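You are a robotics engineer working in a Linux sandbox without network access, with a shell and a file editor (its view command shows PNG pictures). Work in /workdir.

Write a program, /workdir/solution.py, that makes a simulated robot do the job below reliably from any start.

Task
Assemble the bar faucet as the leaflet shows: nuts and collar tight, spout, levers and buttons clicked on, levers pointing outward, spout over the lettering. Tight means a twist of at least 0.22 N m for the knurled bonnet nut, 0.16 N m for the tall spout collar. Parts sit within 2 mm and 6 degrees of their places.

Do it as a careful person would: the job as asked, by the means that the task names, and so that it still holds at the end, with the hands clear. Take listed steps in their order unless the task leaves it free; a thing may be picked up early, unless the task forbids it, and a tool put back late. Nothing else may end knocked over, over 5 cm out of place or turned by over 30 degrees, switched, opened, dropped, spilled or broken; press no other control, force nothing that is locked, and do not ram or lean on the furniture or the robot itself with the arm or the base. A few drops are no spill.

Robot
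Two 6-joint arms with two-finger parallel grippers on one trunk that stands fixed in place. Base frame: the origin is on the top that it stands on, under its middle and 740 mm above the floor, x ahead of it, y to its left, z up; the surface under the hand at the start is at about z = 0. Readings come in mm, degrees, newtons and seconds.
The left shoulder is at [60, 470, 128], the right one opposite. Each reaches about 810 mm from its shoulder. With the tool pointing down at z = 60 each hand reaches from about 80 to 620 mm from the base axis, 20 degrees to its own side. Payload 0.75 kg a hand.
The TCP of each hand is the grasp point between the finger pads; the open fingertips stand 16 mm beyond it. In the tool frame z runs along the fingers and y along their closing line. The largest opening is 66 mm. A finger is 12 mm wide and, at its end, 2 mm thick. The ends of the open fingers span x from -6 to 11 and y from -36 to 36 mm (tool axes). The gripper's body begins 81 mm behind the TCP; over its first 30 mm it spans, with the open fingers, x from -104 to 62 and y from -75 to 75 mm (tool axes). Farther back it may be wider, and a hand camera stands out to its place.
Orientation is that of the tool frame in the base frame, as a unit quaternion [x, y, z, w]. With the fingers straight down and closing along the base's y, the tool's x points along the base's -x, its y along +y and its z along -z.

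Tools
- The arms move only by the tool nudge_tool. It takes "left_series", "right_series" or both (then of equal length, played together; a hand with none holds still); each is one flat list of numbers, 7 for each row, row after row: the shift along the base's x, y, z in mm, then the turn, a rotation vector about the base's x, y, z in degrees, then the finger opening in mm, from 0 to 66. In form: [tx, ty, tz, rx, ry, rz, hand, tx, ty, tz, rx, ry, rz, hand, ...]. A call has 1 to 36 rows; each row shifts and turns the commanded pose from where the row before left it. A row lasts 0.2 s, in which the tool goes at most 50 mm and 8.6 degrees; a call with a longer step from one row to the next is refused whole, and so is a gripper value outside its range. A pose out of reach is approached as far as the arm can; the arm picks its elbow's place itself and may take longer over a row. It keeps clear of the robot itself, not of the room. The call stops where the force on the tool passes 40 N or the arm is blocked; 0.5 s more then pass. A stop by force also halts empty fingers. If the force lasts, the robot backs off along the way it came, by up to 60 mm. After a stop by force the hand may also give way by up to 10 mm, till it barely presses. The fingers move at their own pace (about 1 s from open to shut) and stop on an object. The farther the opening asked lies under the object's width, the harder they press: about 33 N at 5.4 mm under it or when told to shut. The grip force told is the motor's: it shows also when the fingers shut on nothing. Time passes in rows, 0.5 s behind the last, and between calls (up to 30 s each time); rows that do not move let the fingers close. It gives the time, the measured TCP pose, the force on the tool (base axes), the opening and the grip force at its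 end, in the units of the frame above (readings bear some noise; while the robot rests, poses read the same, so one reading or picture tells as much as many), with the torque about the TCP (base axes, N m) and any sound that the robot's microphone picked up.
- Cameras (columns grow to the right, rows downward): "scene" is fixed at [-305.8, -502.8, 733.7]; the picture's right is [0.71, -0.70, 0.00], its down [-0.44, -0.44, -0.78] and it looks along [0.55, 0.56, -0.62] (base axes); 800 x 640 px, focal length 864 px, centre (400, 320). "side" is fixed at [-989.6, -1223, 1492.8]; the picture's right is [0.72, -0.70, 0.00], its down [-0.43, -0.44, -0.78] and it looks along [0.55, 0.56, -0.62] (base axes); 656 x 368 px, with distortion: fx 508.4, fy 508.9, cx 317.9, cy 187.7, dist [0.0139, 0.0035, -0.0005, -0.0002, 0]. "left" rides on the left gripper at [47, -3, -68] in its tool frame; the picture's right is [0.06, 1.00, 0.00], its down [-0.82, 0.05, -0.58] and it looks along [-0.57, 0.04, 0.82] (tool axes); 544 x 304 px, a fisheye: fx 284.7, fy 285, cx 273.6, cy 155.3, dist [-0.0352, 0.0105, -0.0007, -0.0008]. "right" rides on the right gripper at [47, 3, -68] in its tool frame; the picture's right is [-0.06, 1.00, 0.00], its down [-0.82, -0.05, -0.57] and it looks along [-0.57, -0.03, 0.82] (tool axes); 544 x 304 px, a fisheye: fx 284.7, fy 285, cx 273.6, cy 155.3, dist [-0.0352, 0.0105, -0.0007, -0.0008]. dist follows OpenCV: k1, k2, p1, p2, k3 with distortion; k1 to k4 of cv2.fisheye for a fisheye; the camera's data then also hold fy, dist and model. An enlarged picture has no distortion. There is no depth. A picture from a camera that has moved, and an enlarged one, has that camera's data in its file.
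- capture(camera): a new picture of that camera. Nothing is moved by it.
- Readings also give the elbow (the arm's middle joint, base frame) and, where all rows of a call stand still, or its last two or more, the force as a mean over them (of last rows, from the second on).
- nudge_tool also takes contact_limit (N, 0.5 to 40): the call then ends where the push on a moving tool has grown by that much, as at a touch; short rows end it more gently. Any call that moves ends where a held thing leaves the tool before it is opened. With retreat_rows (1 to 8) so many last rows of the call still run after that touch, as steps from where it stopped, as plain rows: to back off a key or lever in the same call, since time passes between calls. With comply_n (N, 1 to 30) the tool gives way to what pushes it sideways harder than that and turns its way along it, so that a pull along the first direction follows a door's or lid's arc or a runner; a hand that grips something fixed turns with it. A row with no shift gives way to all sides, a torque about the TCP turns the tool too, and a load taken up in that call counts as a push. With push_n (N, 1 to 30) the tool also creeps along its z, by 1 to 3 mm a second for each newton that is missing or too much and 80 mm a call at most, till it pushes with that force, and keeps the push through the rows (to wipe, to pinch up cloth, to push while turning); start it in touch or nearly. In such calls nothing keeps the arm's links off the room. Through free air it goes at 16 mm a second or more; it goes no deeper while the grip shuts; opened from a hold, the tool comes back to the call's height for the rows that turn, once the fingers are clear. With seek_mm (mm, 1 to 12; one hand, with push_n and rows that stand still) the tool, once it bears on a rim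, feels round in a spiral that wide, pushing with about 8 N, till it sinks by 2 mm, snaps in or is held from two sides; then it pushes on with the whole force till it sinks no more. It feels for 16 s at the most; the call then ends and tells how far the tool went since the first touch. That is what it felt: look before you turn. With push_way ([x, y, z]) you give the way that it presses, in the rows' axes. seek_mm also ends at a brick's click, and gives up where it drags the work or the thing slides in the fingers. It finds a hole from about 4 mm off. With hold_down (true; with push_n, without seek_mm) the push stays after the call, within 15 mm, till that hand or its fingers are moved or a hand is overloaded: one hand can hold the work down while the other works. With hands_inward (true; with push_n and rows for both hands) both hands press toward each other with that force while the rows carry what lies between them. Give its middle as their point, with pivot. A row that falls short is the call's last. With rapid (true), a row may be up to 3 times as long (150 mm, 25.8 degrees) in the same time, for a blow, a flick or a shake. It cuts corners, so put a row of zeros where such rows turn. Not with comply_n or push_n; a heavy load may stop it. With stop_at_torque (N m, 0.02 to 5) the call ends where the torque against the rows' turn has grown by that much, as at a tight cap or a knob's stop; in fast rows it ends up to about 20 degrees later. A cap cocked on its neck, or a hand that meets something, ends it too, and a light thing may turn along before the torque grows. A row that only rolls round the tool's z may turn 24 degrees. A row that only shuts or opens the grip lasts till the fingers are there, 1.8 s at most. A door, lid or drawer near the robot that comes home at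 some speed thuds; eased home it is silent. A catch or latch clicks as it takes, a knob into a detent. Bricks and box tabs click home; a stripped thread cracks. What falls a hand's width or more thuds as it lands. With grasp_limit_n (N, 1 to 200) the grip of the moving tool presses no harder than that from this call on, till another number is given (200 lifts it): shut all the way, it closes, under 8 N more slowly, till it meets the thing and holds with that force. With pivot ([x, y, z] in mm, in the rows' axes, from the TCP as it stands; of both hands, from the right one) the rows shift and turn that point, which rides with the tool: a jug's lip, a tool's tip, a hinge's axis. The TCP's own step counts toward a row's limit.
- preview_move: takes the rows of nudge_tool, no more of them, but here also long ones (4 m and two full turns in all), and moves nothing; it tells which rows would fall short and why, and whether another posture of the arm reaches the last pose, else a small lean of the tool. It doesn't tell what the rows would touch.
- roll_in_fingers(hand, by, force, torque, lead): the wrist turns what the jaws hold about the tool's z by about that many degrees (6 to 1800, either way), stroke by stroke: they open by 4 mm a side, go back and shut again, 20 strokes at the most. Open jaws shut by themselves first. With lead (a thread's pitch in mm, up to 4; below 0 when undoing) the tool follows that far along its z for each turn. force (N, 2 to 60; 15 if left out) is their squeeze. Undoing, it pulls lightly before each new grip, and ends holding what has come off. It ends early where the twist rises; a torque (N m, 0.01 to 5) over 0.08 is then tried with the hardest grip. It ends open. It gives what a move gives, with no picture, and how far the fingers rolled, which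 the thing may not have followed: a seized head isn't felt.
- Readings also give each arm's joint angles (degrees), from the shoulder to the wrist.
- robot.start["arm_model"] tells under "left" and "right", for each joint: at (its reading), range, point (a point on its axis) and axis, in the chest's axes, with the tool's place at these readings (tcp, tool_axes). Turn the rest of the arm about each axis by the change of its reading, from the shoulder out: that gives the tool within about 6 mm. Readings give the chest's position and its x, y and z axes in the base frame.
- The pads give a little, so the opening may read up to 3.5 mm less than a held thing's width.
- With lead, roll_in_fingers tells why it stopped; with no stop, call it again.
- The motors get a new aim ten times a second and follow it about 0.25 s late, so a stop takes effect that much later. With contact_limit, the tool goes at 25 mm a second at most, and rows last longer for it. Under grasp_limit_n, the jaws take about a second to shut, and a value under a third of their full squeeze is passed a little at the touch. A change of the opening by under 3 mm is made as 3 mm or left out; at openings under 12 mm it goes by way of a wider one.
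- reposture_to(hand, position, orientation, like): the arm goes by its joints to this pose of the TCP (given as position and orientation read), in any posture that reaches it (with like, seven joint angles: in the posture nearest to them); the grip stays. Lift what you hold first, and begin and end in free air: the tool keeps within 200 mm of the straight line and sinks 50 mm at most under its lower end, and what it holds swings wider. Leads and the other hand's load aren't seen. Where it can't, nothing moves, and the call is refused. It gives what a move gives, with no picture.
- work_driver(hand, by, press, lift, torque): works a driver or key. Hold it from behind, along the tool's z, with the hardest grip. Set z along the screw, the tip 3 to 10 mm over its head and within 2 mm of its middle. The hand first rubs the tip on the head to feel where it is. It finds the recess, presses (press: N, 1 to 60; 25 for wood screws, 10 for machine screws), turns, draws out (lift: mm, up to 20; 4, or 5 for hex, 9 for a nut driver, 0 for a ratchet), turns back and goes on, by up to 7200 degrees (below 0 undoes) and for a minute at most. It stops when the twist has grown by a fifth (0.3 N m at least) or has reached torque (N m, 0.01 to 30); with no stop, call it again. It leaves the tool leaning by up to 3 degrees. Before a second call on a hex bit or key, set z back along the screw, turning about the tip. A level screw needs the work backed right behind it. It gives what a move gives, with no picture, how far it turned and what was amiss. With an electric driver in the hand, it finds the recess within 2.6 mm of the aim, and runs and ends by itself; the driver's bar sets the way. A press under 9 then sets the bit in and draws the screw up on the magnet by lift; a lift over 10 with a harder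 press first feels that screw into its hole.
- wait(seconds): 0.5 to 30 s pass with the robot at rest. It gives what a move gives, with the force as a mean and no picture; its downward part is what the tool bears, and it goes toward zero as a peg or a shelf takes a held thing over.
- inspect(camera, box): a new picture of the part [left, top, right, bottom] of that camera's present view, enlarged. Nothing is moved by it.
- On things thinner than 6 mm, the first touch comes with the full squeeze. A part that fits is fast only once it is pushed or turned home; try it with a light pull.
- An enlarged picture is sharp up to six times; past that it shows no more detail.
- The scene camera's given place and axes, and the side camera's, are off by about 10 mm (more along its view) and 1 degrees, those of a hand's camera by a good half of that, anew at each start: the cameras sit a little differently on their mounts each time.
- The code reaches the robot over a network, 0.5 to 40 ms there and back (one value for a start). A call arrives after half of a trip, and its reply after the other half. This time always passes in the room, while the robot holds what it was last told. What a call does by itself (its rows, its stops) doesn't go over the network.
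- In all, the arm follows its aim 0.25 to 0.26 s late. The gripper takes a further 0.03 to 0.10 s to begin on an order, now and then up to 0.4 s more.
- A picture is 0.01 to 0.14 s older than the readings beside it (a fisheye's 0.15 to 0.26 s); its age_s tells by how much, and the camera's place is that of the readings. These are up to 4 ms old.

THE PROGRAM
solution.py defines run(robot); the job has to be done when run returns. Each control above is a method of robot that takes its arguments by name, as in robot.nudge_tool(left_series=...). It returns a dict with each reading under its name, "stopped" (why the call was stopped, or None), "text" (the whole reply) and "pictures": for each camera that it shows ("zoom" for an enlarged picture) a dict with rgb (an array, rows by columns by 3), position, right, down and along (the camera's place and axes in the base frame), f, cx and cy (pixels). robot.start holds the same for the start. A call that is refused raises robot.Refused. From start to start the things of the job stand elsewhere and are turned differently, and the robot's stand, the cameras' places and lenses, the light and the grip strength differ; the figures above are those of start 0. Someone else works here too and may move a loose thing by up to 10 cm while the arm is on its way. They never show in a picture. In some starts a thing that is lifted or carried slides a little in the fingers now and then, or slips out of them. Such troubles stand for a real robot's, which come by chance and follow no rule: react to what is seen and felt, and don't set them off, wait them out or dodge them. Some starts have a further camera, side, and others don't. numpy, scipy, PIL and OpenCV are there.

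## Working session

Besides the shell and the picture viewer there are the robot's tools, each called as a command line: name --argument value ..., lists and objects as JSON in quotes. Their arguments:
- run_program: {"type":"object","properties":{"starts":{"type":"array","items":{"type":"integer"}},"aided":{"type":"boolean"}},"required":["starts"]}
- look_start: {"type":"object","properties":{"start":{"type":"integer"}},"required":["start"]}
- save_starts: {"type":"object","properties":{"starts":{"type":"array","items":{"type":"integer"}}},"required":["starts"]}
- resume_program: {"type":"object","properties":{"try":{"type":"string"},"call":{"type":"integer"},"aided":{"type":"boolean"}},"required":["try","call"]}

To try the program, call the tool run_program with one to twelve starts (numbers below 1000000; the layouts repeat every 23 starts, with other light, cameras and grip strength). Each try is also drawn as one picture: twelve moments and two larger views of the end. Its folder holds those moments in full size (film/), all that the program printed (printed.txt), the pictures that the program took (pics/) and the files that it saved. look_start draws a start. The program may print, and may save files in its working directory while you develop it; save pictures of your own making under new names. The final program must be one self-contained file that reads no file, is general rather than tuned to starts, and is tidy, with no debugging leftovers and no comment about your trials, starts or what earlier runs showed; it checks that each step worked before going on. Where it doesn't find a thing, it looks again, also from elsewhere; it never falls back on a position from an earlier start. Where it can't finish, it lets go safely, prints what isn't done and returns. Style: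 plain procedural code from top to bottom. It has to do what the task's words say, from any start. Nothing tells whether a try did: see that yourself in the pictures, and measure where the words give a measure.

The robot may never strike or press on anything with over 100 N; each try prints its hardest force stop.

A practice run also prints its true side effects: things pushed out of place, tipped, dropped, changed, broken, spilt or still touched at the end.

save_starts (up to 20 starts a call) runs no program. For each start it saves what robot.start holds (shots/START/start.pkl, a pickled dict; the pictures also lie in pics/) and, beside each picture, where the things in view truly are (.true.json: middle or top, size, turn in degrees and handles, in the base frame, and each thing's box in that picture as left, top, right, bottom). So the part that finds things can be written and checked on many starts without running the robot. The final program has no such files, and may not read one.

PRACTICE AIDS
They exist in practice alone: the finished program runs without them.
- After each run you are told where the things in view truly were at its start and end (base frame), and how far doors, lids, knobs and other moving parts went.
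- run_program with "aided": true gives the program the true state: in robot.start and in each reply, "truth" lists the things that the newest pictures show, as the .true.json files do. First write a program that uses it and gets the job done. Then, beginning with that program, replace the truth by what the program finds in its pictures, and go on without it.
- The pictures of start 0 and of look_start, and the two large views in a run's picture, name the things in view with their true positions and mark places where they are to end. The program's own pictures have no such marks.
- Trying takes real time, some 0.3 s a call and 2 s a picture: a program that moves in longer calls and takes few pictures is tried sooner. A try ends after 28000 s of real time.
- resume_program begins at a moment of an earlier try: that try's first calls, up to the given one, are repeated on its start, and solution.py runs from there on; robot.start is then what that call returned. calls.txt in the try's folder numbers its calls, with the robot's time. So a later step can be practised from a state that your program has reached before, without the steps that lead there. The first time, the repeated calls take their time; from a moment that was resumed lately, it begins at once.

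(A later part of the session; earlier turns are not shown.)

View /workdir/m0.png

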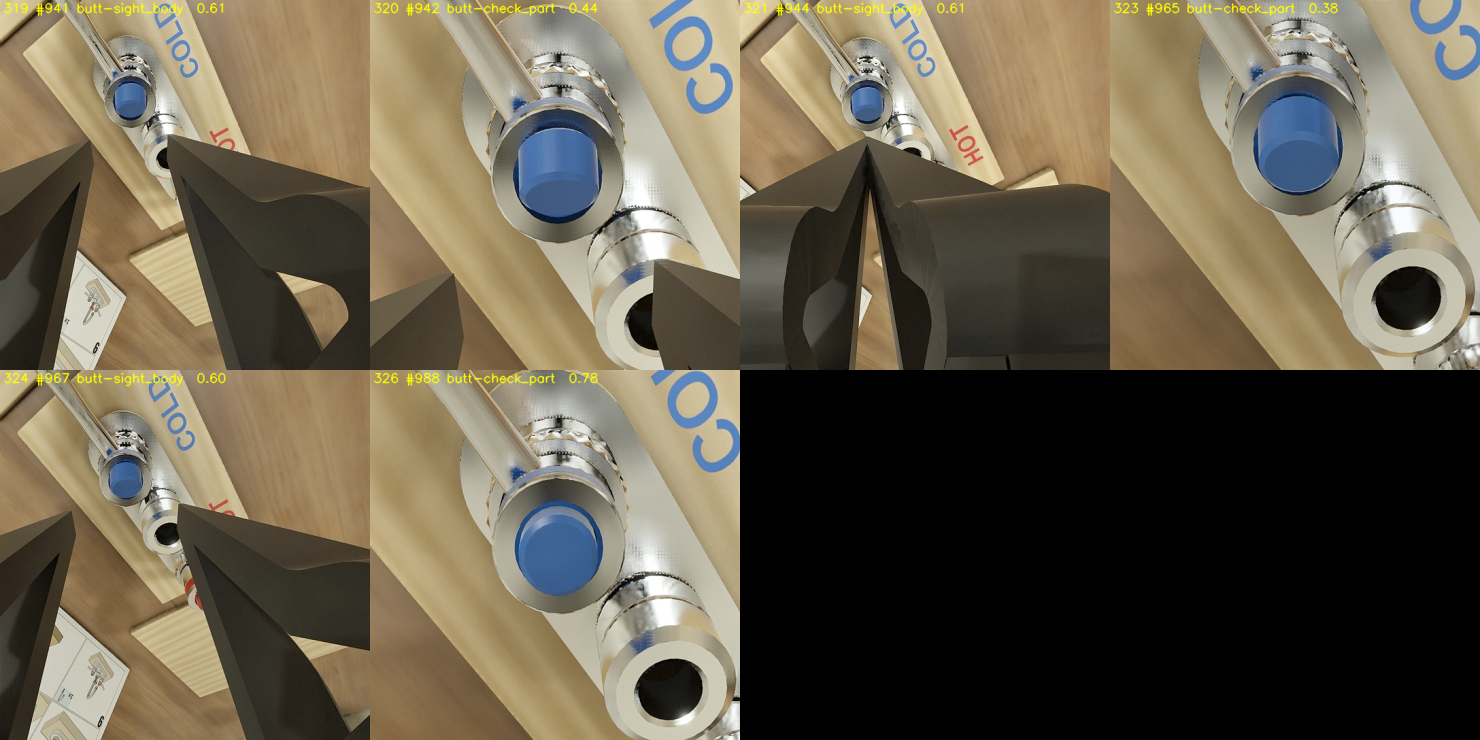

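```bash
cd /workdir && wc -l src/*.py && cat src/80_mount.py
```

```text
    25 src/00_head.py
    59 src/10_geometry.py
   226 src/20_arm.py
   306 src/30_vision.py
    35 src/40_models.py
    98 src/45_parts.py
   136 src/50_calibrate.py
   140 src/60_plan.py
   312 src/65_survey.py
   293 src/70_handle.py
   373 src/80_mount.py
   141 src/90_run.py
  2144 total

# ---------------------------------------------------------------- mounting

THREAD_PITCH = 1.5
THREAD_TURN = 1080
# The twist to be read at the wrist: what the task asks for, the wrist's own friction and a margin.
TIGHT = {"nut": 0.38, "collar": 0.32}
FINGERTIP = np.array([3.5, 0, 15])
NUT_PINCH = np.array([0.5, 0, 12])


def assembly(job, but=None):
    return joined([BARE_BODY] + [placed(MODELS[spot.kind], spot.seat) for spot in job.steps
                                 if spot.on and spot is not but and spot.kind != "seal"])


def fit_body(job, view, guess, doubts=(spread(2, 1, 0.2, 1), spread(8, 1, 0.2, 3))):
    """The pose in which a picture shows the tap body with all that is on it, or None."""
    for doubt in doubts:
        found = fit([view], assembly(job), guess, doubt, 3, 0.45)
        if found and found.score > 0.38 and (found.score - 0.2) * found.count ** 0.5 > 2.4 and abs(found.pose[2, 3] - PORT_TOP) < 3:
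            return found.pose
    return None


def mask_held(view, part):
    """Blank out what a held part hides; the cover's holes can be seen through."""
    frame, blank = view.tool @ part.in_hand, np.zeros_like(view.mask)
    hides = blank.copy()
    for solid in MODELS[part.kind].rods:
        widened = make_model([np.zeros((0, 6))], [rod(solid.start, solid.end, solid.radius + 2)])
        fill_hull(hides, project(view, surface(widened, frame)))
    if part.kind == "cover":
        for port in (-1, 0, 1):
            rims = [apply(frame, ring(13.6, z, port * PORT_SPACING)[:, :3]) for z in (8, -8)]
            top, bottom = (fill_hull(blank.copy(), project(view, rim)) for rim in rims)
            hides &= ~(top & bottom)
    view.mask |= hides


def sight_body(arm):
    job = arm.job
    for _ in range(2):
        view = look(arm, apply(job.body, (0, 0, -10)), 120)
        if arm.held:
            mask_held(view, arm.held)
        body = fit_body(job, view, job.body)
        if body is not None:
            job.body = body
            return
    need(False, "the tap body is not where it was")


def sight_through_cover(arm):
    """Correct the body's pose by the little of it that shows around the held cover and through its holes."""
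    view = look(arm, apply(arm.job.body, (0, 0, -10)), 120)
    mask_held(view, arm.held)
    found = fit([view], BARE_BODY, arm.job.body, spread(1.5, 0.5, 0.1, 0.5), 3)
    if found and found.score > 0.35 and found.count > 40:
        arm.job.body = found.pose


def regain_body(arm):
    """Look for the tap body from above: where it was, or else wherever its light block shows."""
    job, views = arm.job, []
    make_way_for(arm)
    arm.opening = WIDE_OPEN
    for yaw in RANDOM.uniform(-60, 60) + np.array([0, 90, -90, 180]):
        travel(arm, viewpoint(arm, apply(job.body, (0, 0, -20)), 280, yaw))
        views.append(look(arm))
        guess = job.body
        if len(views) > 2:
            free = floor_at(job, np.insert(CELLS, 2, 0, 2).reshape(-1, 3), body=False).reshape(CELLS.shape[:2]) == 0
            lightness = np.clip(mosaic(views, PORT_TOP + BLOCK_TOP)[..., 1], 0, 0.35) * free
            lightness *= np.linalg.norm(CELLS - job.body[:2, 3], axis=2) < 240
            guess = raised(best_rectangle(lightness, BLOCK_HALF, 12, range(-60, 61, 2)), PORT_TOP)
        body = fit_body(job, look(arm, apply(guess, (0, 0, -10)), 140), guess, [spread(7, 1, 0.2, 3)])
        if body is not None:
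            job.body = body
            return
    need(False, "the tap body was not found")


def held_at(arm):
    """The held part's pose in the tap body's axes."""
    return inverse(arm.job.body) @ tool_pose(arm) @ arm.held.in_hand


def goal_at(arm, spot, height):
    """The tool pose that holds the part over its spot at this height."""
    return arm.job.body @ pose((0, spot.y, height), spot.seat[:3, :3]) @ inverse(arm.held.in_hand)


def foot(part):
    return apply(part.in_hand, (0, 0, -KINDS[part.kind].half))


def aim_at(arm, spot):
    """Choose how the held part is to be turned on its spot."""
    cost, yaw = mounting_way(arm, spot, arm.held, arm.held.in_hand)
    need(cost < np.inf, f"there is no room to mount the {spot.kind} as it is held")
    spot.seat = pose((0, spot.y, spot.release if spot.kind in TIGHT else spot.height), about("z", yaw))


def watch_spout(arm):
    """Look from the other hand, from two sides, how the held spout hangs over the tap body; tells whether it was seen."""
    job, viewer, views = arm.job, other_arm(arm), []
    place = apply(job.body, (-15, 0, 75))
    for yaw, lean in sorted(((30, 30), (-120, 20)), key=lambda way: abs(way[0] * viewer.outward - heading(viewer))):
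        travel(viewer, vantage(viewer, place, 300, yaw * viewer.outward, lean))
        views.append(look(viewer, place, 150))
        body = fit_body(job, views[-1], job.body)
        if body is None:
            return False
        views[-1].pose = job.body @ inverse(body) @ views[-1].pose
    found = fit_held(views, arm.held, tool_pose(arm), 1.5)
    if found is not None:
        arm.held.in_hand = inverse(tool_pose(arm)) @ found
    return found is not None


def sight_load(arm):
    need((watch_spout if arm.held.kind == "spout" else sight_held)(arm), f"the {arm.held.kind} is not seen between the fingers")


def bring_over(arm, spot):
    """Carry the held part to just over its spot, looking at both on the way down."""
    make_way_for(arm)
    travel(arm, goal_at(arm, spot, spot.entry + 22))
    if spot.kind != "cover":
        sight_body(arm)
    sight_load(arm)
    lower(arm, goal_at(arm, spot, spot.entry + 9), foot(arm.held), 2.5)
    sight_load(arm)
    if spot.kind == "cover":
        sight_through_cover(arm)
    lower(arm, goal_at(arm, spot, spot.entry + 3), foot(arm.held), 0.8)


def sink(arm, spot, step=7):
    """Go down in short steps till the part is where it is let go or is held up; tells whether it has gone on."""
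    tips = apply(inverse(arm.held.in_hand), FINGERTIP + [[-5, 0, 0], [5, 0, 0]])[:, 2].min()
    release, now, stalls = max(spot.release, spot.rim - tips), held_at(arm)[2, 3], 0
    while now > release + 1 and stalls < 2:
        aim = max(release, now - step)
        inch(arm, goal_at(arm, spot, aim), foot(arm.held))
        before, now = now, held_at(arm)[2, 3]
        stalls = stalls + 1 if before - now < 0.25 * (before - aim) else 0
    centred = np.hypot(*miss(arm, goal_at(arm, spot, now), foot(arm.held))[:2]) < 1
    return now < min(spot.release + 4, spot.entry - 1) or now < release + 1 and centred


def put_on(arm, spot):
    """Lower the held part onto its spot and let go; where it catches, lift it and aim anew."""
    job = arm.job
    job.clicked, spot.turned, spot.presses = False, 0, 0
    aim_at(arm, spot)
    if spot.kind == "cover":
        travel(arm, pose(job.body[:3, 0] * -65) @ goal_at(arm, spot, spot.entry + 45))
        sight_body(arm)
    for _ in range(3):
        bring_over(arm, spot)
        if sink(arm, spot):
            return leave_on(arm, spot)
        rise(arm, spot.entry + 22 - held_at(arm)[2, 3])
        sight_load(arm)
        aim_at(arm, spot)
    need(False, f"the {spot.kind} does not go on")


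def leave_on(arm, spot):
    """Let go of a part on its spot; the spout is pushed home first."""
    if spot.kind == "spout":
        press_home(arm)
    spot.on = True
    let_go(arm)


def take_again(job, spot, seen):
    """Grip a part where it is seen on its spot; gives the arm."""
    part, spot.on = make_part(spot.kind, job.body @ seen, spot.colour), False
    options = [(grip, arm) for arm in job.arms for grip in grips(arm, part, part.pose, PORT_TOP + spot.rim)
               if grip.slant <= KINDS[spot.kind].slant]
    spot.on = True
    need(options, f"there is no room to grip the {spot.kind}")
    grip, arm = min(options, key=lambda option: option[0].cost)
    make_way_for(arm)
    take_hold(arm, part, grip)
    part.home = None
    return arm


def put_on_anew(arm, spot):
    spot.on = False
    lift(arm)
    put_on(arm, spot)


def turn_straight(arm, spot):
    """Turn a held lever or spout the right way on its spot."""
    arm.held.fitted = True
    move(arm, goal_at(arm, spot, held_at(arm)[2, 3]), 5)
    inch(arm, goal_at(arm, spot, held_at(arm)[2, 3]), foot(arm.held))
    leave_on(arm, spot)


def stand_over(job, spot, tip, height, opening):
    """Bring a point of the nearer hand, fingers down, to this height on a spot's axis; gives the arm."""
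    arm = nearest_arm(job, apply(job.body, (0, spot.y, 0)))
    make_way_for(arm)
    tree, hand = obstacles(job, port=spot.y), hand_balls(opening)

    def goal(yaw, over):
        return pose(apply(job.body, (0, spot.y, height + over)), about("z", yaw) @ DOWN) @ pose(-tip)

    yaw = min(range(-180, 180, 15), key=lambda yaw: ease(arm, tree, goal(yaw, 0), hand, UP * 45) + 0.02 * abs(yaw - heading(arm)))
    arm.opening = opening
    travel(arm, goal(yaw, 45))
    sight_body(arm)
    lower(arm, goal(yaw, 0), tip, 1.5)
    return arm


def wound(arm):
    """How far the wrist has rolled clockwise, in degrees."""
    return arm.joints[5] / DEGREE * np.sign(arm.axes[5] @ arm.home[:3, 2])


def wrist_torque(arm):
    """The torque with which the wrist turns its load clockwise."""
    return -arm.torques[5] * np.sign(arm.axes[5] @ arm.home[:3, 2])


def regrip(arm, spot):
    """Wind the wrist back with the fingers open and take hold of the nut or the collar."""
    spec = KINDS[spot.kind]
    roll(arm, -160 - wound(arm), 22)
    sight_body(arm)
    for _ in range(4):
        goal = pose(apply(arm.job.body @ spot.seat, (0, 0, spec.hold)), about("z", heading(arm)) @ DOWN) @ pose(-NUT_PINCH)
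        error = miss(arm, goal, NUT_PINCH)
        if np.hypot(*error[:2]) < 1 and abs(error[2]) < 3 and angle_between(tool_pose(arm)[:3, 2], -UP) < 1.2:
            break
        inch(arm, goal, NUT_PINCH)
    set_fingers(arm, 0, grasp_limit_n=200)
    need(abs(arm.width - spec.width + 1) < 3, f"the fingers missed the {spot.kind}")


def stroke(arm, spot):
    """Turn the nut or the collar as far as the wrist goes, slowly near its seat; tells whether it came tight."""
    start, stopped, target, tight = wound(arm), False, TIGHT[spot.kind], False
    if spot.turned < THREAD_TURN - 70:
        stopped = roll(arm, min(165 - start, THREAD_TURN - 60 - spot.turned), 12, stop_at_torque=0.2)["stopped"]
    if not stopped and wound(arm) < 130:
        stopped = roll(arm, 135 - wound(arm), 3, stop_at_torque=0.1)["stopped"]
    if stopped:
        bear_down(arm, 10)
        count = 0
        while count < 2 and wound(arm) < 166 and wrist_torque(arm) < target + 0.2:
            roll(arm, 1.2, 8)
            count = count + 1 if wrist_torque(arm) > target else 0
        tight = wrist_torque(arm) > target
        roll(arm, -1, 8)
    spot.turned += wound(arm) - start
    spot.seat[2, 3] = spot.height + THREAD_PITCH * max(THREAD_TURN - spot.turned, 0) / 360
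    return tight


def screw_down(job, spot):
    """Turn a nut or the collar down its thread, stroke by stroke, and then tight; the hand leans on it to keep the body still."""
    spec = KINDS[spot.kind]
    arm = stand_over(job, spot, NUT_PINCH, spot.seat[2, 3] + spec.hold, spec.width + 13)
    for _ in range(7):
        regrip(arm, spot)
        bear_down(arm, 10)
        tight = stroke(arm, spot)
        bear_down(arm, 0)
        set_fingers(arm, spec.width + 13)
        if tight:
            break
    rise(arm, 60)
    need(tight, f"the {spot.kind} does not come tight")
    spot.tight, spot.seat[2, 3] = True, spot.height
    return arm


def press_home(arm):
    """Push down ever harder till the part is heard to snap in."""
    for force in (10, 15, 20, 24, 27, 27):
        if not arm.job.clicked:
            bear_down(arm, force)
    bear_down(arm, 0)


def click_on(job, spot):
    """Press a lever or a button home with the shut fingertips; on a lever they bear in its hollow."""
    need(spot.presses < 3, f"the {spot.kind} does not click")
    arm = stand_over(job, spot, FINGERTIP, spot.height + (12 if spot.kind == "lever" else 7), 0)
    press_home(arm)
    spot.presses += 1
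    rise(arm, 60)
    set_fingers(arm, WIDE_OPEN)
    return arm


def push_in(job, spot):
    """Push a seal that may be caught in the mouth of its bore down with the fingertips, set a little apart."""
    arm = stand_over(job, spot, FINGERTIP, -2, 8)
    spot.presses += 1
    rise(arm, 60)
    set_fingers(arm, WIDE_OPEN)
    return arm


def check_seal(arm, spot):
    """A seal shows black in its bore, and the rim of its hole shows that it lies at the bottom; else it may be at the mouth."""
    job, seat = arm.job, arm.job.body @ spot.seat
    view = look(arm, apply(job.body, (0, spot.y, -8)), 25)
    eye = apply(inverse(seat), view.pose[:3, 3])
    away = np.degrees(np.arctan2(-eye[1], -eye[0]))
    if tint_shares(view, apply(seat, ring(5.5, 5.3, arc=(away - 90, away + 90))[:, :3]))["black"] < 0.5:
        return None
    guesses = [raised(seat, height) for height in (0, 3)]
    holes = [refine([view], make_model([ring(3, 5.3, count=20)]), guess, guess, spread(0.4, 1.5, 0.5, 0.1)) for guess in guesses]
    return spot.seat if spot.presses > 1 or any(hole and hole.merit > 28 for hole in holes) else pose((0, spot.y, 0))


def check_part(arm, spot):
    """The pose, in the body's axes, in which a part shows on its spot or askew over it; or None."""
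    job, spec = arm.job, KINDS[spot.kind]
    seat = job.body @ spot.seat
    others = placed(assembly(job, but=spot), inverse(spot.seat)).rods
    model = make_model([MODELS[spot.kind].edges], MODELS[spot.kind].rods + [rod(r.start, r.end, r.radius, False) for r in others])
    view = look(arm, apply(seat, spec.middle), spec.reach + 25)
    found = fit([view], model, seat, spread(0.7, 2, 1, 4), 4, 0.5)
    if spot.kind == "button" and not (found and found.score > 0.38):
        found = fit([view], model, raised(seat, 2), spread(1, 1.5, 14, 4), 8, 0.55)
    if not (found and found.score > 0.38):
        found = fit([view], model, raised(seat, (spot.entry - spot.height) / 2), spread(4, 12, 8, 15), 16, 0.55)
        if not found or evidence(view, model, found.pose) < 1.7:
            return None
    seen = inverse(job.body) @ found.pose
    return seen if seen[2, 3] > spot.height - 2.8 else None


def seated(spot, seen):
    """Whether a part is seen to sit on its spot."""
    if seen is None:
        return False
    shift, tilt = seen[:3, 3] - spot.seat[:3, 3], 12 if spot.kind == "button" else 5
    return np.hypot(*shift[:2]) < 2.5 and abs(shift[2]) < 4 and angle_between(seen[:3, 2], UP) < tilt


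def askew(spot, seen, by):
    """Whether a lever or the spout is seen on its spot, but turned from its way by more than so many degrees."""
    return spot.kind in ("lever", "spout") and seated(spot, seen) and angle_between(seen[:3, 0], spot.seat[:3, 0]) > by


def check(job, spot, arm):
    """Look at the part on a spot from where the given hand is, and from new sides unless it looks right; gives its pose or None."""
    place, yaw, seen = apply(job.body @ spot.seat, KINDS[spot.kind].middle), RANDOM.uniform(-30, 30), None
    for side in (None, -50, 50)[arm is None or spot.kind in ("cover", "spout"):]:
        if side is not None:
            arm = arm or nearest_arm(job, place)
            make_way_for(arm)
            arm.opening = WIDE_OPEN
            travel(arm, viewpoint(arm, place, 140 + KINDS[spot.kind].reach, yaw + side))
        sight_body(arm)
        shown = check_seal(arm, spot) if spot.kind == "seal" else check_part(arm, spot)
        seen = seen if shown is None else shown
        if seated(spot, seen):
            break
    return seen
```

```bash
cd /workdir && cat src/90_run.py src/20_arm.py
```

```text
# ---------------------------------------------------------------- the job

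ATTEMPTS = 12


def set_up(job):
    """Calibrate both arms on the tap body, and survey the table."""
    seen = []
    for arm in job.arms:
        make_way_for(arm)
        seen.append(calibrate(arm))
    agreed = np.mean(seen, 0)
    job.body = body_at(*agreed)
    for arm, body in zip(job.arms, seen):
        rebase(arm, body, agreed)
    survey(job)


def turn_over(job, spot, seen):
    """Take off a button that will not click, and leave it to be picked up by its other end."""
    arm = take_again(job, spot, seen)
    part, spot.on = arm.held, False
    lift(arm)
    put_away(arm)
    part.pose = part.pose @ UPSIDE_DOWN
    need(False, "the button does not click that way up")


def carry_out(job, spot):
    """Put a part on its spot, set it straight and make it fast, looking at it after each of these."""
    arm = next((arm for arm in job.arms if arm.held), None)
    if not spot.on:
        arm = arm or fetch(job, spot)
        put_on(arm, spot)
    for _ in range(6):
        seen = check(job, spot, arm)
        fast = spot.tight if spot.kind in TIGHT else job.clicked
        if fast and spot.kind == "lever":
            return need(not askew(spot, seen, 6), "the lever has clicked on askew")
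        if fast and not askew(spot, seen, 3.5) or seated(spot, seen) and spot.kind in ("cover", "seal", "cartridge"):
            return
        if seen is None:
            spot.on, job.lost_at = False, apply(job.body, spot.seat[:3, 3])
            need(False, f"the {spot.kind} is not on its spot")
        if spot.kind == "seal":
            arm = push_in(job, spot)
        elif not seated(spot, seen):
            arm = take_again(job, spot, seen)
            put_on_anew(arm, spot)
        elif askew(spot, seen, 3) or spot.kind == "spout":
            arm = take_again(job, spot, seen)
            turn_straight(arm, spot)
        elif spot.kind == "button" and spot.presses > 1:
            turn_over(job, spot, seen)
        else:
            arm = screw_down(job, spot) if spot.kind in TIGHT else click_on(job, spot)
    need(False, f"the {spot.kind} does not come home")


def free_hand(arm):
    """Take a hand up and out of the work; only a loose part comes along."""
    if arm.held and arm.held.fitted:
        arm.held = None
    if tool_pose(arm)[2, 3] > 200:
        return
    if arm.held:
        rise(arm, 60)
    else:
        if arm.opening < arm.width - 3:
            set_fingers(arm, arm.width + 13)
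        draw_back(arm, 55)


def put_away(arm):
    """Set down what a hand holds: where it was picked up, or else on the bare table."""
    part, place = arm.held, arm.held.home
    make_way_for(arm)
    sight_held(arm)
    cost = np.inf if place is None else ways_down(arm, obstacles(arm.job), place, [0], part, part.in_hand, 30)[0][0]
    if place is None or part.kind != "spout" and cost == np.inf:
        place = free_place(arm, part, part.in_hand, arm)
    need(place is not None or part.home is not None, f"there is no room to set down the {part.kind}")
    set_down(arm, part.home if place is None else place)


def recover(job, spot):
    """After a mishap: free the hands, find the tap body again and set down what is held, but for the spout."""
    if job.dropped_at is not None and spot.seat is not None:
        spot.on |= np.hypot(*(job.dropped_at - apply(job.body, spot.seat[:3, 3]))[:2]) < 20
    job.dropped_at = None
    for arm in job.arms:
        free_hand(arm)
    regain_body(min(job.arms, key=lambda arm: (arm.held is not None, np.linalg.norm(tool_pose(arm)[:3, 3] - job.body[:3, 3]))))
    for arm in job.arms:
        if arm.held and arm.held.kind != "spout":
            put_away(arm)


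def finish(job):
    """Leave both hands empty, open and clear of the work."""
    for arm in job.arms:
        free_hand(arm)
        if arm.held:
            put_away(arm)
        park(arm)
        set_fingers(arm, WIDE_OPEN)


def succeeds(tries, action, *arguments):
    """Try an action up to so many times; tells whether it went through."""
    for _ in range(tries):
        try:
            action(*arguments)
            return True
        except Exception as trouble:
            print(f"Trouble: {trouble}")
    return False


def assemble(job):
    """Take the leaflet's steps in their order, as far as they succeed."""
    for spot in job.steps:
        for _ in range(ATTEMPTS):
            spot.done = succeeds(1, carry_out, job, spot)
            if spot.done:
                break
            succeeds(3, recover, job, spot)
        if not spot.done:
            return


def run(robot):
    job = Record(robot=robot, steps=leaflet_steps(), body=body_at(290, 0, 0), wall=NEAREST_WALL, loose=[], slabs=[], fixtures=[],
                 tried_grips=[], lost_at=None, dropped_at=None, clicked=False, surveys=0)
    job.arms = [make_arm(job, side) for side in ("left", "right")]
    if succeeds(2, set_up, job):
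        assemble(job)
    succeeds(3, finish, job)
    undone = [spot.name for spot in job.steps if not spot.done]
    print("Not done: " + ", ".join(undone) + "." if undone else "The faucet is assembled.")

# ---------------------------------------------------------------- arms

JOINTS = [0, 1, 3, 4, 5, 6]
WAIST, SHOULDER, ELBOW, WRIST = 0, 1, 2, 4
FRICTION = np.radians([0.14, 1.1, 0.33, 0.0, 0.17, 0.15])
STIFFNESS = np.array([0.8, 4.3, 4.0, 0.2, 0.63, 0.2]) / DEGREE
SAG = np.radians([0, 1.15, 0.65, 0, 0, 0])
WIDE_OPEN = 66.0


def make_arm(job, side):
    start = job.robot.start
    model = start["arm_model"][side]
    chest = np.round(start["chest position"])
    arm = Record(job=job, side=side, outward=1 if side == "left" else -1, opening=WIDE_OPEN, held=None,
                 offsets=np.zeros(6), shift=np.zeros(3), lag=np.zeros(6), table=np.zeros(3),
                 zero=np.radians(model["at"])[JOINTS],
                 limits=np.radians(np.array(model["range"])[JOINTS] + [4, -4]),
                 pivots=np.array(model["point"])[JOINTS] + chest,
                 axes=unit(np.array(model["axis"])[JOINTS]),
                 home=pose(model["tcp"] + chest, nearest_rotation(np.transpose(model["tool_axes"]))))
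    arm.limits[[WAIST, SHOULDER, ELBOW, WRIST], 0] = np.radians([-70, -40, 26, 12])
    arm.limits[WAIST, 1] = np.radians(130)
    read(arm, start)
    arm.given_mount = arm.mount = inverse(tool_pose(arm)) @ camera_pose(start["pictures"][side])
    arm.lens = make_view(arm, start["pictures"][side])
    return arm


def forward(arm, joints):
    """Tool pose, its Jacobian and the joints' pivots."""
    frame, axes, pivots = np.eye(4), [], []
    for axis, pivot, angle in zip(arm.axes, arm.pivots, joints - arm.zero):
        axes.append(frame[:3, :3] @ axis)
        pivots.append(apply(frame, pivot))
        rotation = turn(axis * angle)
        frame = frame @ pose(pivot - rotation @ pivot, rotation)
    tool, axes, pivots = frame @ arm.home, np.array(axes), np.array(pivots)
    return tool, np.hstack([np.cross(axes, tool[:3, 3] - pivots), axes]).T, pivots


def solve(arm, goal, joints):
    """Joint angles near the given ones that reach the goal, or None."""
    for _ in range(25):
        tool, jacobian, _ = forward(arm, joints)
        step = np.linalg.lstsq(jacobian, twist_between(tool, goal), rcond=None)[0]
        size = abs(step).max()
        joints = joints + step * min(1, 0.4 / (size + 1e-9))
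        if size < 1e-3:
            return joints
    return None


def joints_for(arm, goal):
    """True joint angles, elbow up and within their limits, that reach the goal, or None."""
    outward = goal[:3, 3] - arm.pivots[0]
    joints = np.radians([0, 10, 90, 0, 80, 0.0])
    joints[0] = np.arctan2(outward[1], outward[0]) * arm.axes[0, 2]
    tool, jacobian, _ = forward(arm, joints)
    joints[5] = twist_between(tool, goal)[3:] @ jacobian[3:, 5]
    joints = solve(arm, goal, joints)
    if joints is None:
        return None
    joints = (joints + np.pi) % (2 * np.pi) - np.pi
    low, high = arm.limits.T + arm.offsets
    return joints if (joints > low).all() and (joints < high).all() else None


def tool_pose(arm):
    return forward(arm, arm.joints + arm.offsets)[0]


def heading(arm):
    """The tool's yaw in degrees, as tool_rotation takes it."""
    return np.degrees(np.arctan2(*-tool_pose(arm)[1::-1, 0]))


def nearest_arm(job, place):
    return min(job.arms, key=lambda arm: np.linalg.norm((place - arm.pivots[0])[:2]))


def other_arm(arm):
    return next(other for other in arm.job.arms if other is not arm)


def read(arm, reply):
    """Take the arm's joint angles, its grip and the torques on its joints from a reply."""
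    joints = np.radians(reply[arm.side + "_joint angles"])[JOINTS]
    tool, jacobian, pivots = forward(arm, joints)
    rows = np.vstack([np.eye(6) / DEGREE, jacobian[:3]])
    gap = np.r_[np.zeros(6), reply[arm.side + "_position"] + arm.shift - tool[:3, 3]]
    arm.joints = joints + np.linalg.lstsq(rows, gap, rcond=None)[0]
    arm.width = reply[arm.side + "_width"]
    moments = np.cross(pivots[WRIST] - pivots, reply[arm.side + "_ft_force"]) / 1000 + reply[arm.side + "_wrist_torque"]
    arm.torques = (jacobian[3:].T * moments).sum(1)


def call(job, control, **arguments):
    reply = getattr(job.robot, control)(**arguments)
    for arm in job.arms:
        read(arm, reply)
    # A part snaps or clicks as it goes home, and pops as it comes off again.
    for sound in re.findall("snap|click|pop", str(reply.get("heard"))):
        job.clicked = sound != "pop"
    return reply


def send(arm, rows, **options):
    """Play rows of shift and turn with the arm's present opening."""
    for first in range(0, len(rows), 36):
        series = [float(value) for row in rows[first:first + 36] for value in (*row, arm.opening)]
        reply = call(arm.job, "nudge_tool", **{arm.side + "_series": series}, **options)
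        if reply["stopped"]:
            break
    if arm.held and (arm.width < KINDS[arm.held.kind].width - 6 or "left the tool" in str(reply["stopped"])):
        lost, arm.held = arm.held, None
        arm.job.lost_at = arm.job.dropped_at = apply(tool_pose(arm), lost.in_hand[:3, 3])
        need(False, f"the {lost.kind} slipped out of the fingers")
    return reply


def rows_between(arm, commands):
    """Rows that take the arm's command through a series of joint angles."""
    tools, rows = [forward(arm, joints)[0] for joints in commands], []
    for first, second in zip(tools, tools[1:]):
        step = twist_between(first, second) / np.repeat([1, DEGREE], 3)
        count = int(max(np.linalg.norm(step[:3]) / 48, np.linalg.norm(step[3:]) / 8.4)) + 1
        rows += [step / count] * count
    return rows


def command(arm):
    """The joint angles that the motors aim at, reckoned from how the joints last moved and what they bear."""
    for joint, torques, slack in ((SHOULDER, (-23.5, -2, 3.8, 25), 0.6), (ELBOW, (-22, -1.8, 1.8, 22), 0.45)):
        felt = np.interp(arm.torques[joint], torques, FRICTION[joint] * np.array([1, 1, -1, -1]) + np.radians([5, 0, 0, -5]))
        if abs(felt - arm.lag[joint]) > slack * DEGREE:
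            arm.lag[joint] = felt
    return arm.joints + arm.lag - SAG


def follow(arm, path, rest=3):
    """Run through a path of true joint angles, adding what each joint's friction swallows where it turns back."""
    last, commands = arm.joints + arm.offsets, [command(arm)]
    for joints in path:
        arm.lag = np.where(abs(joints - last) > 0.02 * DEGREE, np.sign(joints - last) * FRICTION, arm.lag)
        last = joints
        commands.append(joints - arm.offsets + arm.lag - SAG)
    return send(arm, rows_between(arm, commands) + [np.zeros(6)] * rest)


def bear_down(arm, force):
    """Set the motors' aims so that the fingertips press straight down with this force; none takes the load off."""
    tool, jacobian, _ = forward(arm, arm.joints + arm.offsets)
    torques = -force / 1000 * (jacobian[2] + np.cross(jacobian[3:].T, 12 * tool[:3, 2])[:, 2])
    start, arm.lag = command(arm), torques / STIFFNESS + np.clip(torques / 0.5, -1, 1) * FRICTION
    return send(arm, rows_between(arm, np.linspace(start, arm.joints + arm.lag - SAG, 5)) + [np.zeros(6)] * 2)


def roll(arm, degrees, step, **options):
    """Turn the tool about its own z, clockwise as seen from behind it."""
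    count = int(abs(degrees) / step) + 1
    row = np.r_[0, 0, 0, forward(arm, command(arm))[0][:3, 2] * degrees / count]
    return send(arm, [row] * count + [np.zeros(6)] * 2, **options)


def straight_path(arm, start, end, speed=36.0):
    """Joint angles that take the tool along a straight line, at up to so many millimetres a row."""
    here, there = (forward(arm, joints)[0][:3, 3] for joints in (start, end))
    count = int(1.4 * max(np.linalg.norm(there - here) / speed, abs(end - start).max() / (8 * DEGREE))) + 1
    path = []
    for share in (1 - np.cos(np.arange(1, count + 1) * np.pi / count)) / 2:
        blend = start + share * (end - start)
        joints = solve(arm, pose(here + share * (there - here), forward(arm, blend)[0][:3, :3]), blend)
        path.append(np.clip(blend if joints is None else joints, *(arm.limits.T + arm.offsets)))
    return path


def move(arm, goal, speed=36.0):
    end = joints_for(arm, goal)
    need(end is not None, f"the {arm.side} arm cannot reach there")
    return follow(arm, straight_path(arm, arm.joints + arm.offsets, end, speed))


def miss(arm, goal, tip):
    """How far a point of the tool is from where it is to be."""
    return apply(goal, tip) - apply(tool_pose(arm), tip)


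def inch(arm, goal, tip):
    """One short, exact step for a point of the tool; the sticky shoulder is spared where a slight lean will do."""
    joints = arm.joints + arm.offsets
    tool, jacobian, _ = forward(arm, joints)
    jacobian[:3] += np.cross(jacobian[3:].T, tool[:3, :3] @ tip).T
    error = twist_between(tool @ pose(tip), goal @ pose(tip))
    step = np.linalg.solve(jacobian, error)
    sliding = step[SHOULDER] > 0 and arm.lag[SHOULDER] > 0.7 * DEGREE
    if not sliding and abs(step[SHOULDER]) < 1.2 * DEGREE:
        jacobian[:, SHOULDER] = 0
        weights = np.diag([1, 1, 1, 10, 10, 10.0])
        step = np.linalg.lstsq(weights @ jacobian, weights @ error, rcond=None)[0]
    count = int(np.linalg.norm(error[:3]) / 5) + 1
    return follow(arm, [joints + step * (row + 1) / count for row in range(count)], rest=1)


def lower(arm, goal, tip, tolerance=1.0, back=UP):
    """Come down to the goal from the given side in ever shorter steps, correcting sideways at each."""
    for _ in range(10):
        error = miss(arm, goal, tip)
        gap = -error @ back
        if gap < 1.2 and np.linalg.norm(error + gap * back) < tolerance:
            return True
        left = 0.4 * gap - 1 if gap > 5 else min(gap, 0)
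        if inch(arm, pose(back * left) @ goal, tip)["stopped"]:
            break
    return False


def set_fingers(arm, opening, **options):
    arm.opening = min(opening, WIDE_OPEN)
    return send(arm, [np.zeros(6)] * 2, **options)


def camera_pose(picture):
    return pose(picture["position"], nearest_rotation(np.transpose([picture[key] for key in ("right", "down", "along")])))
```

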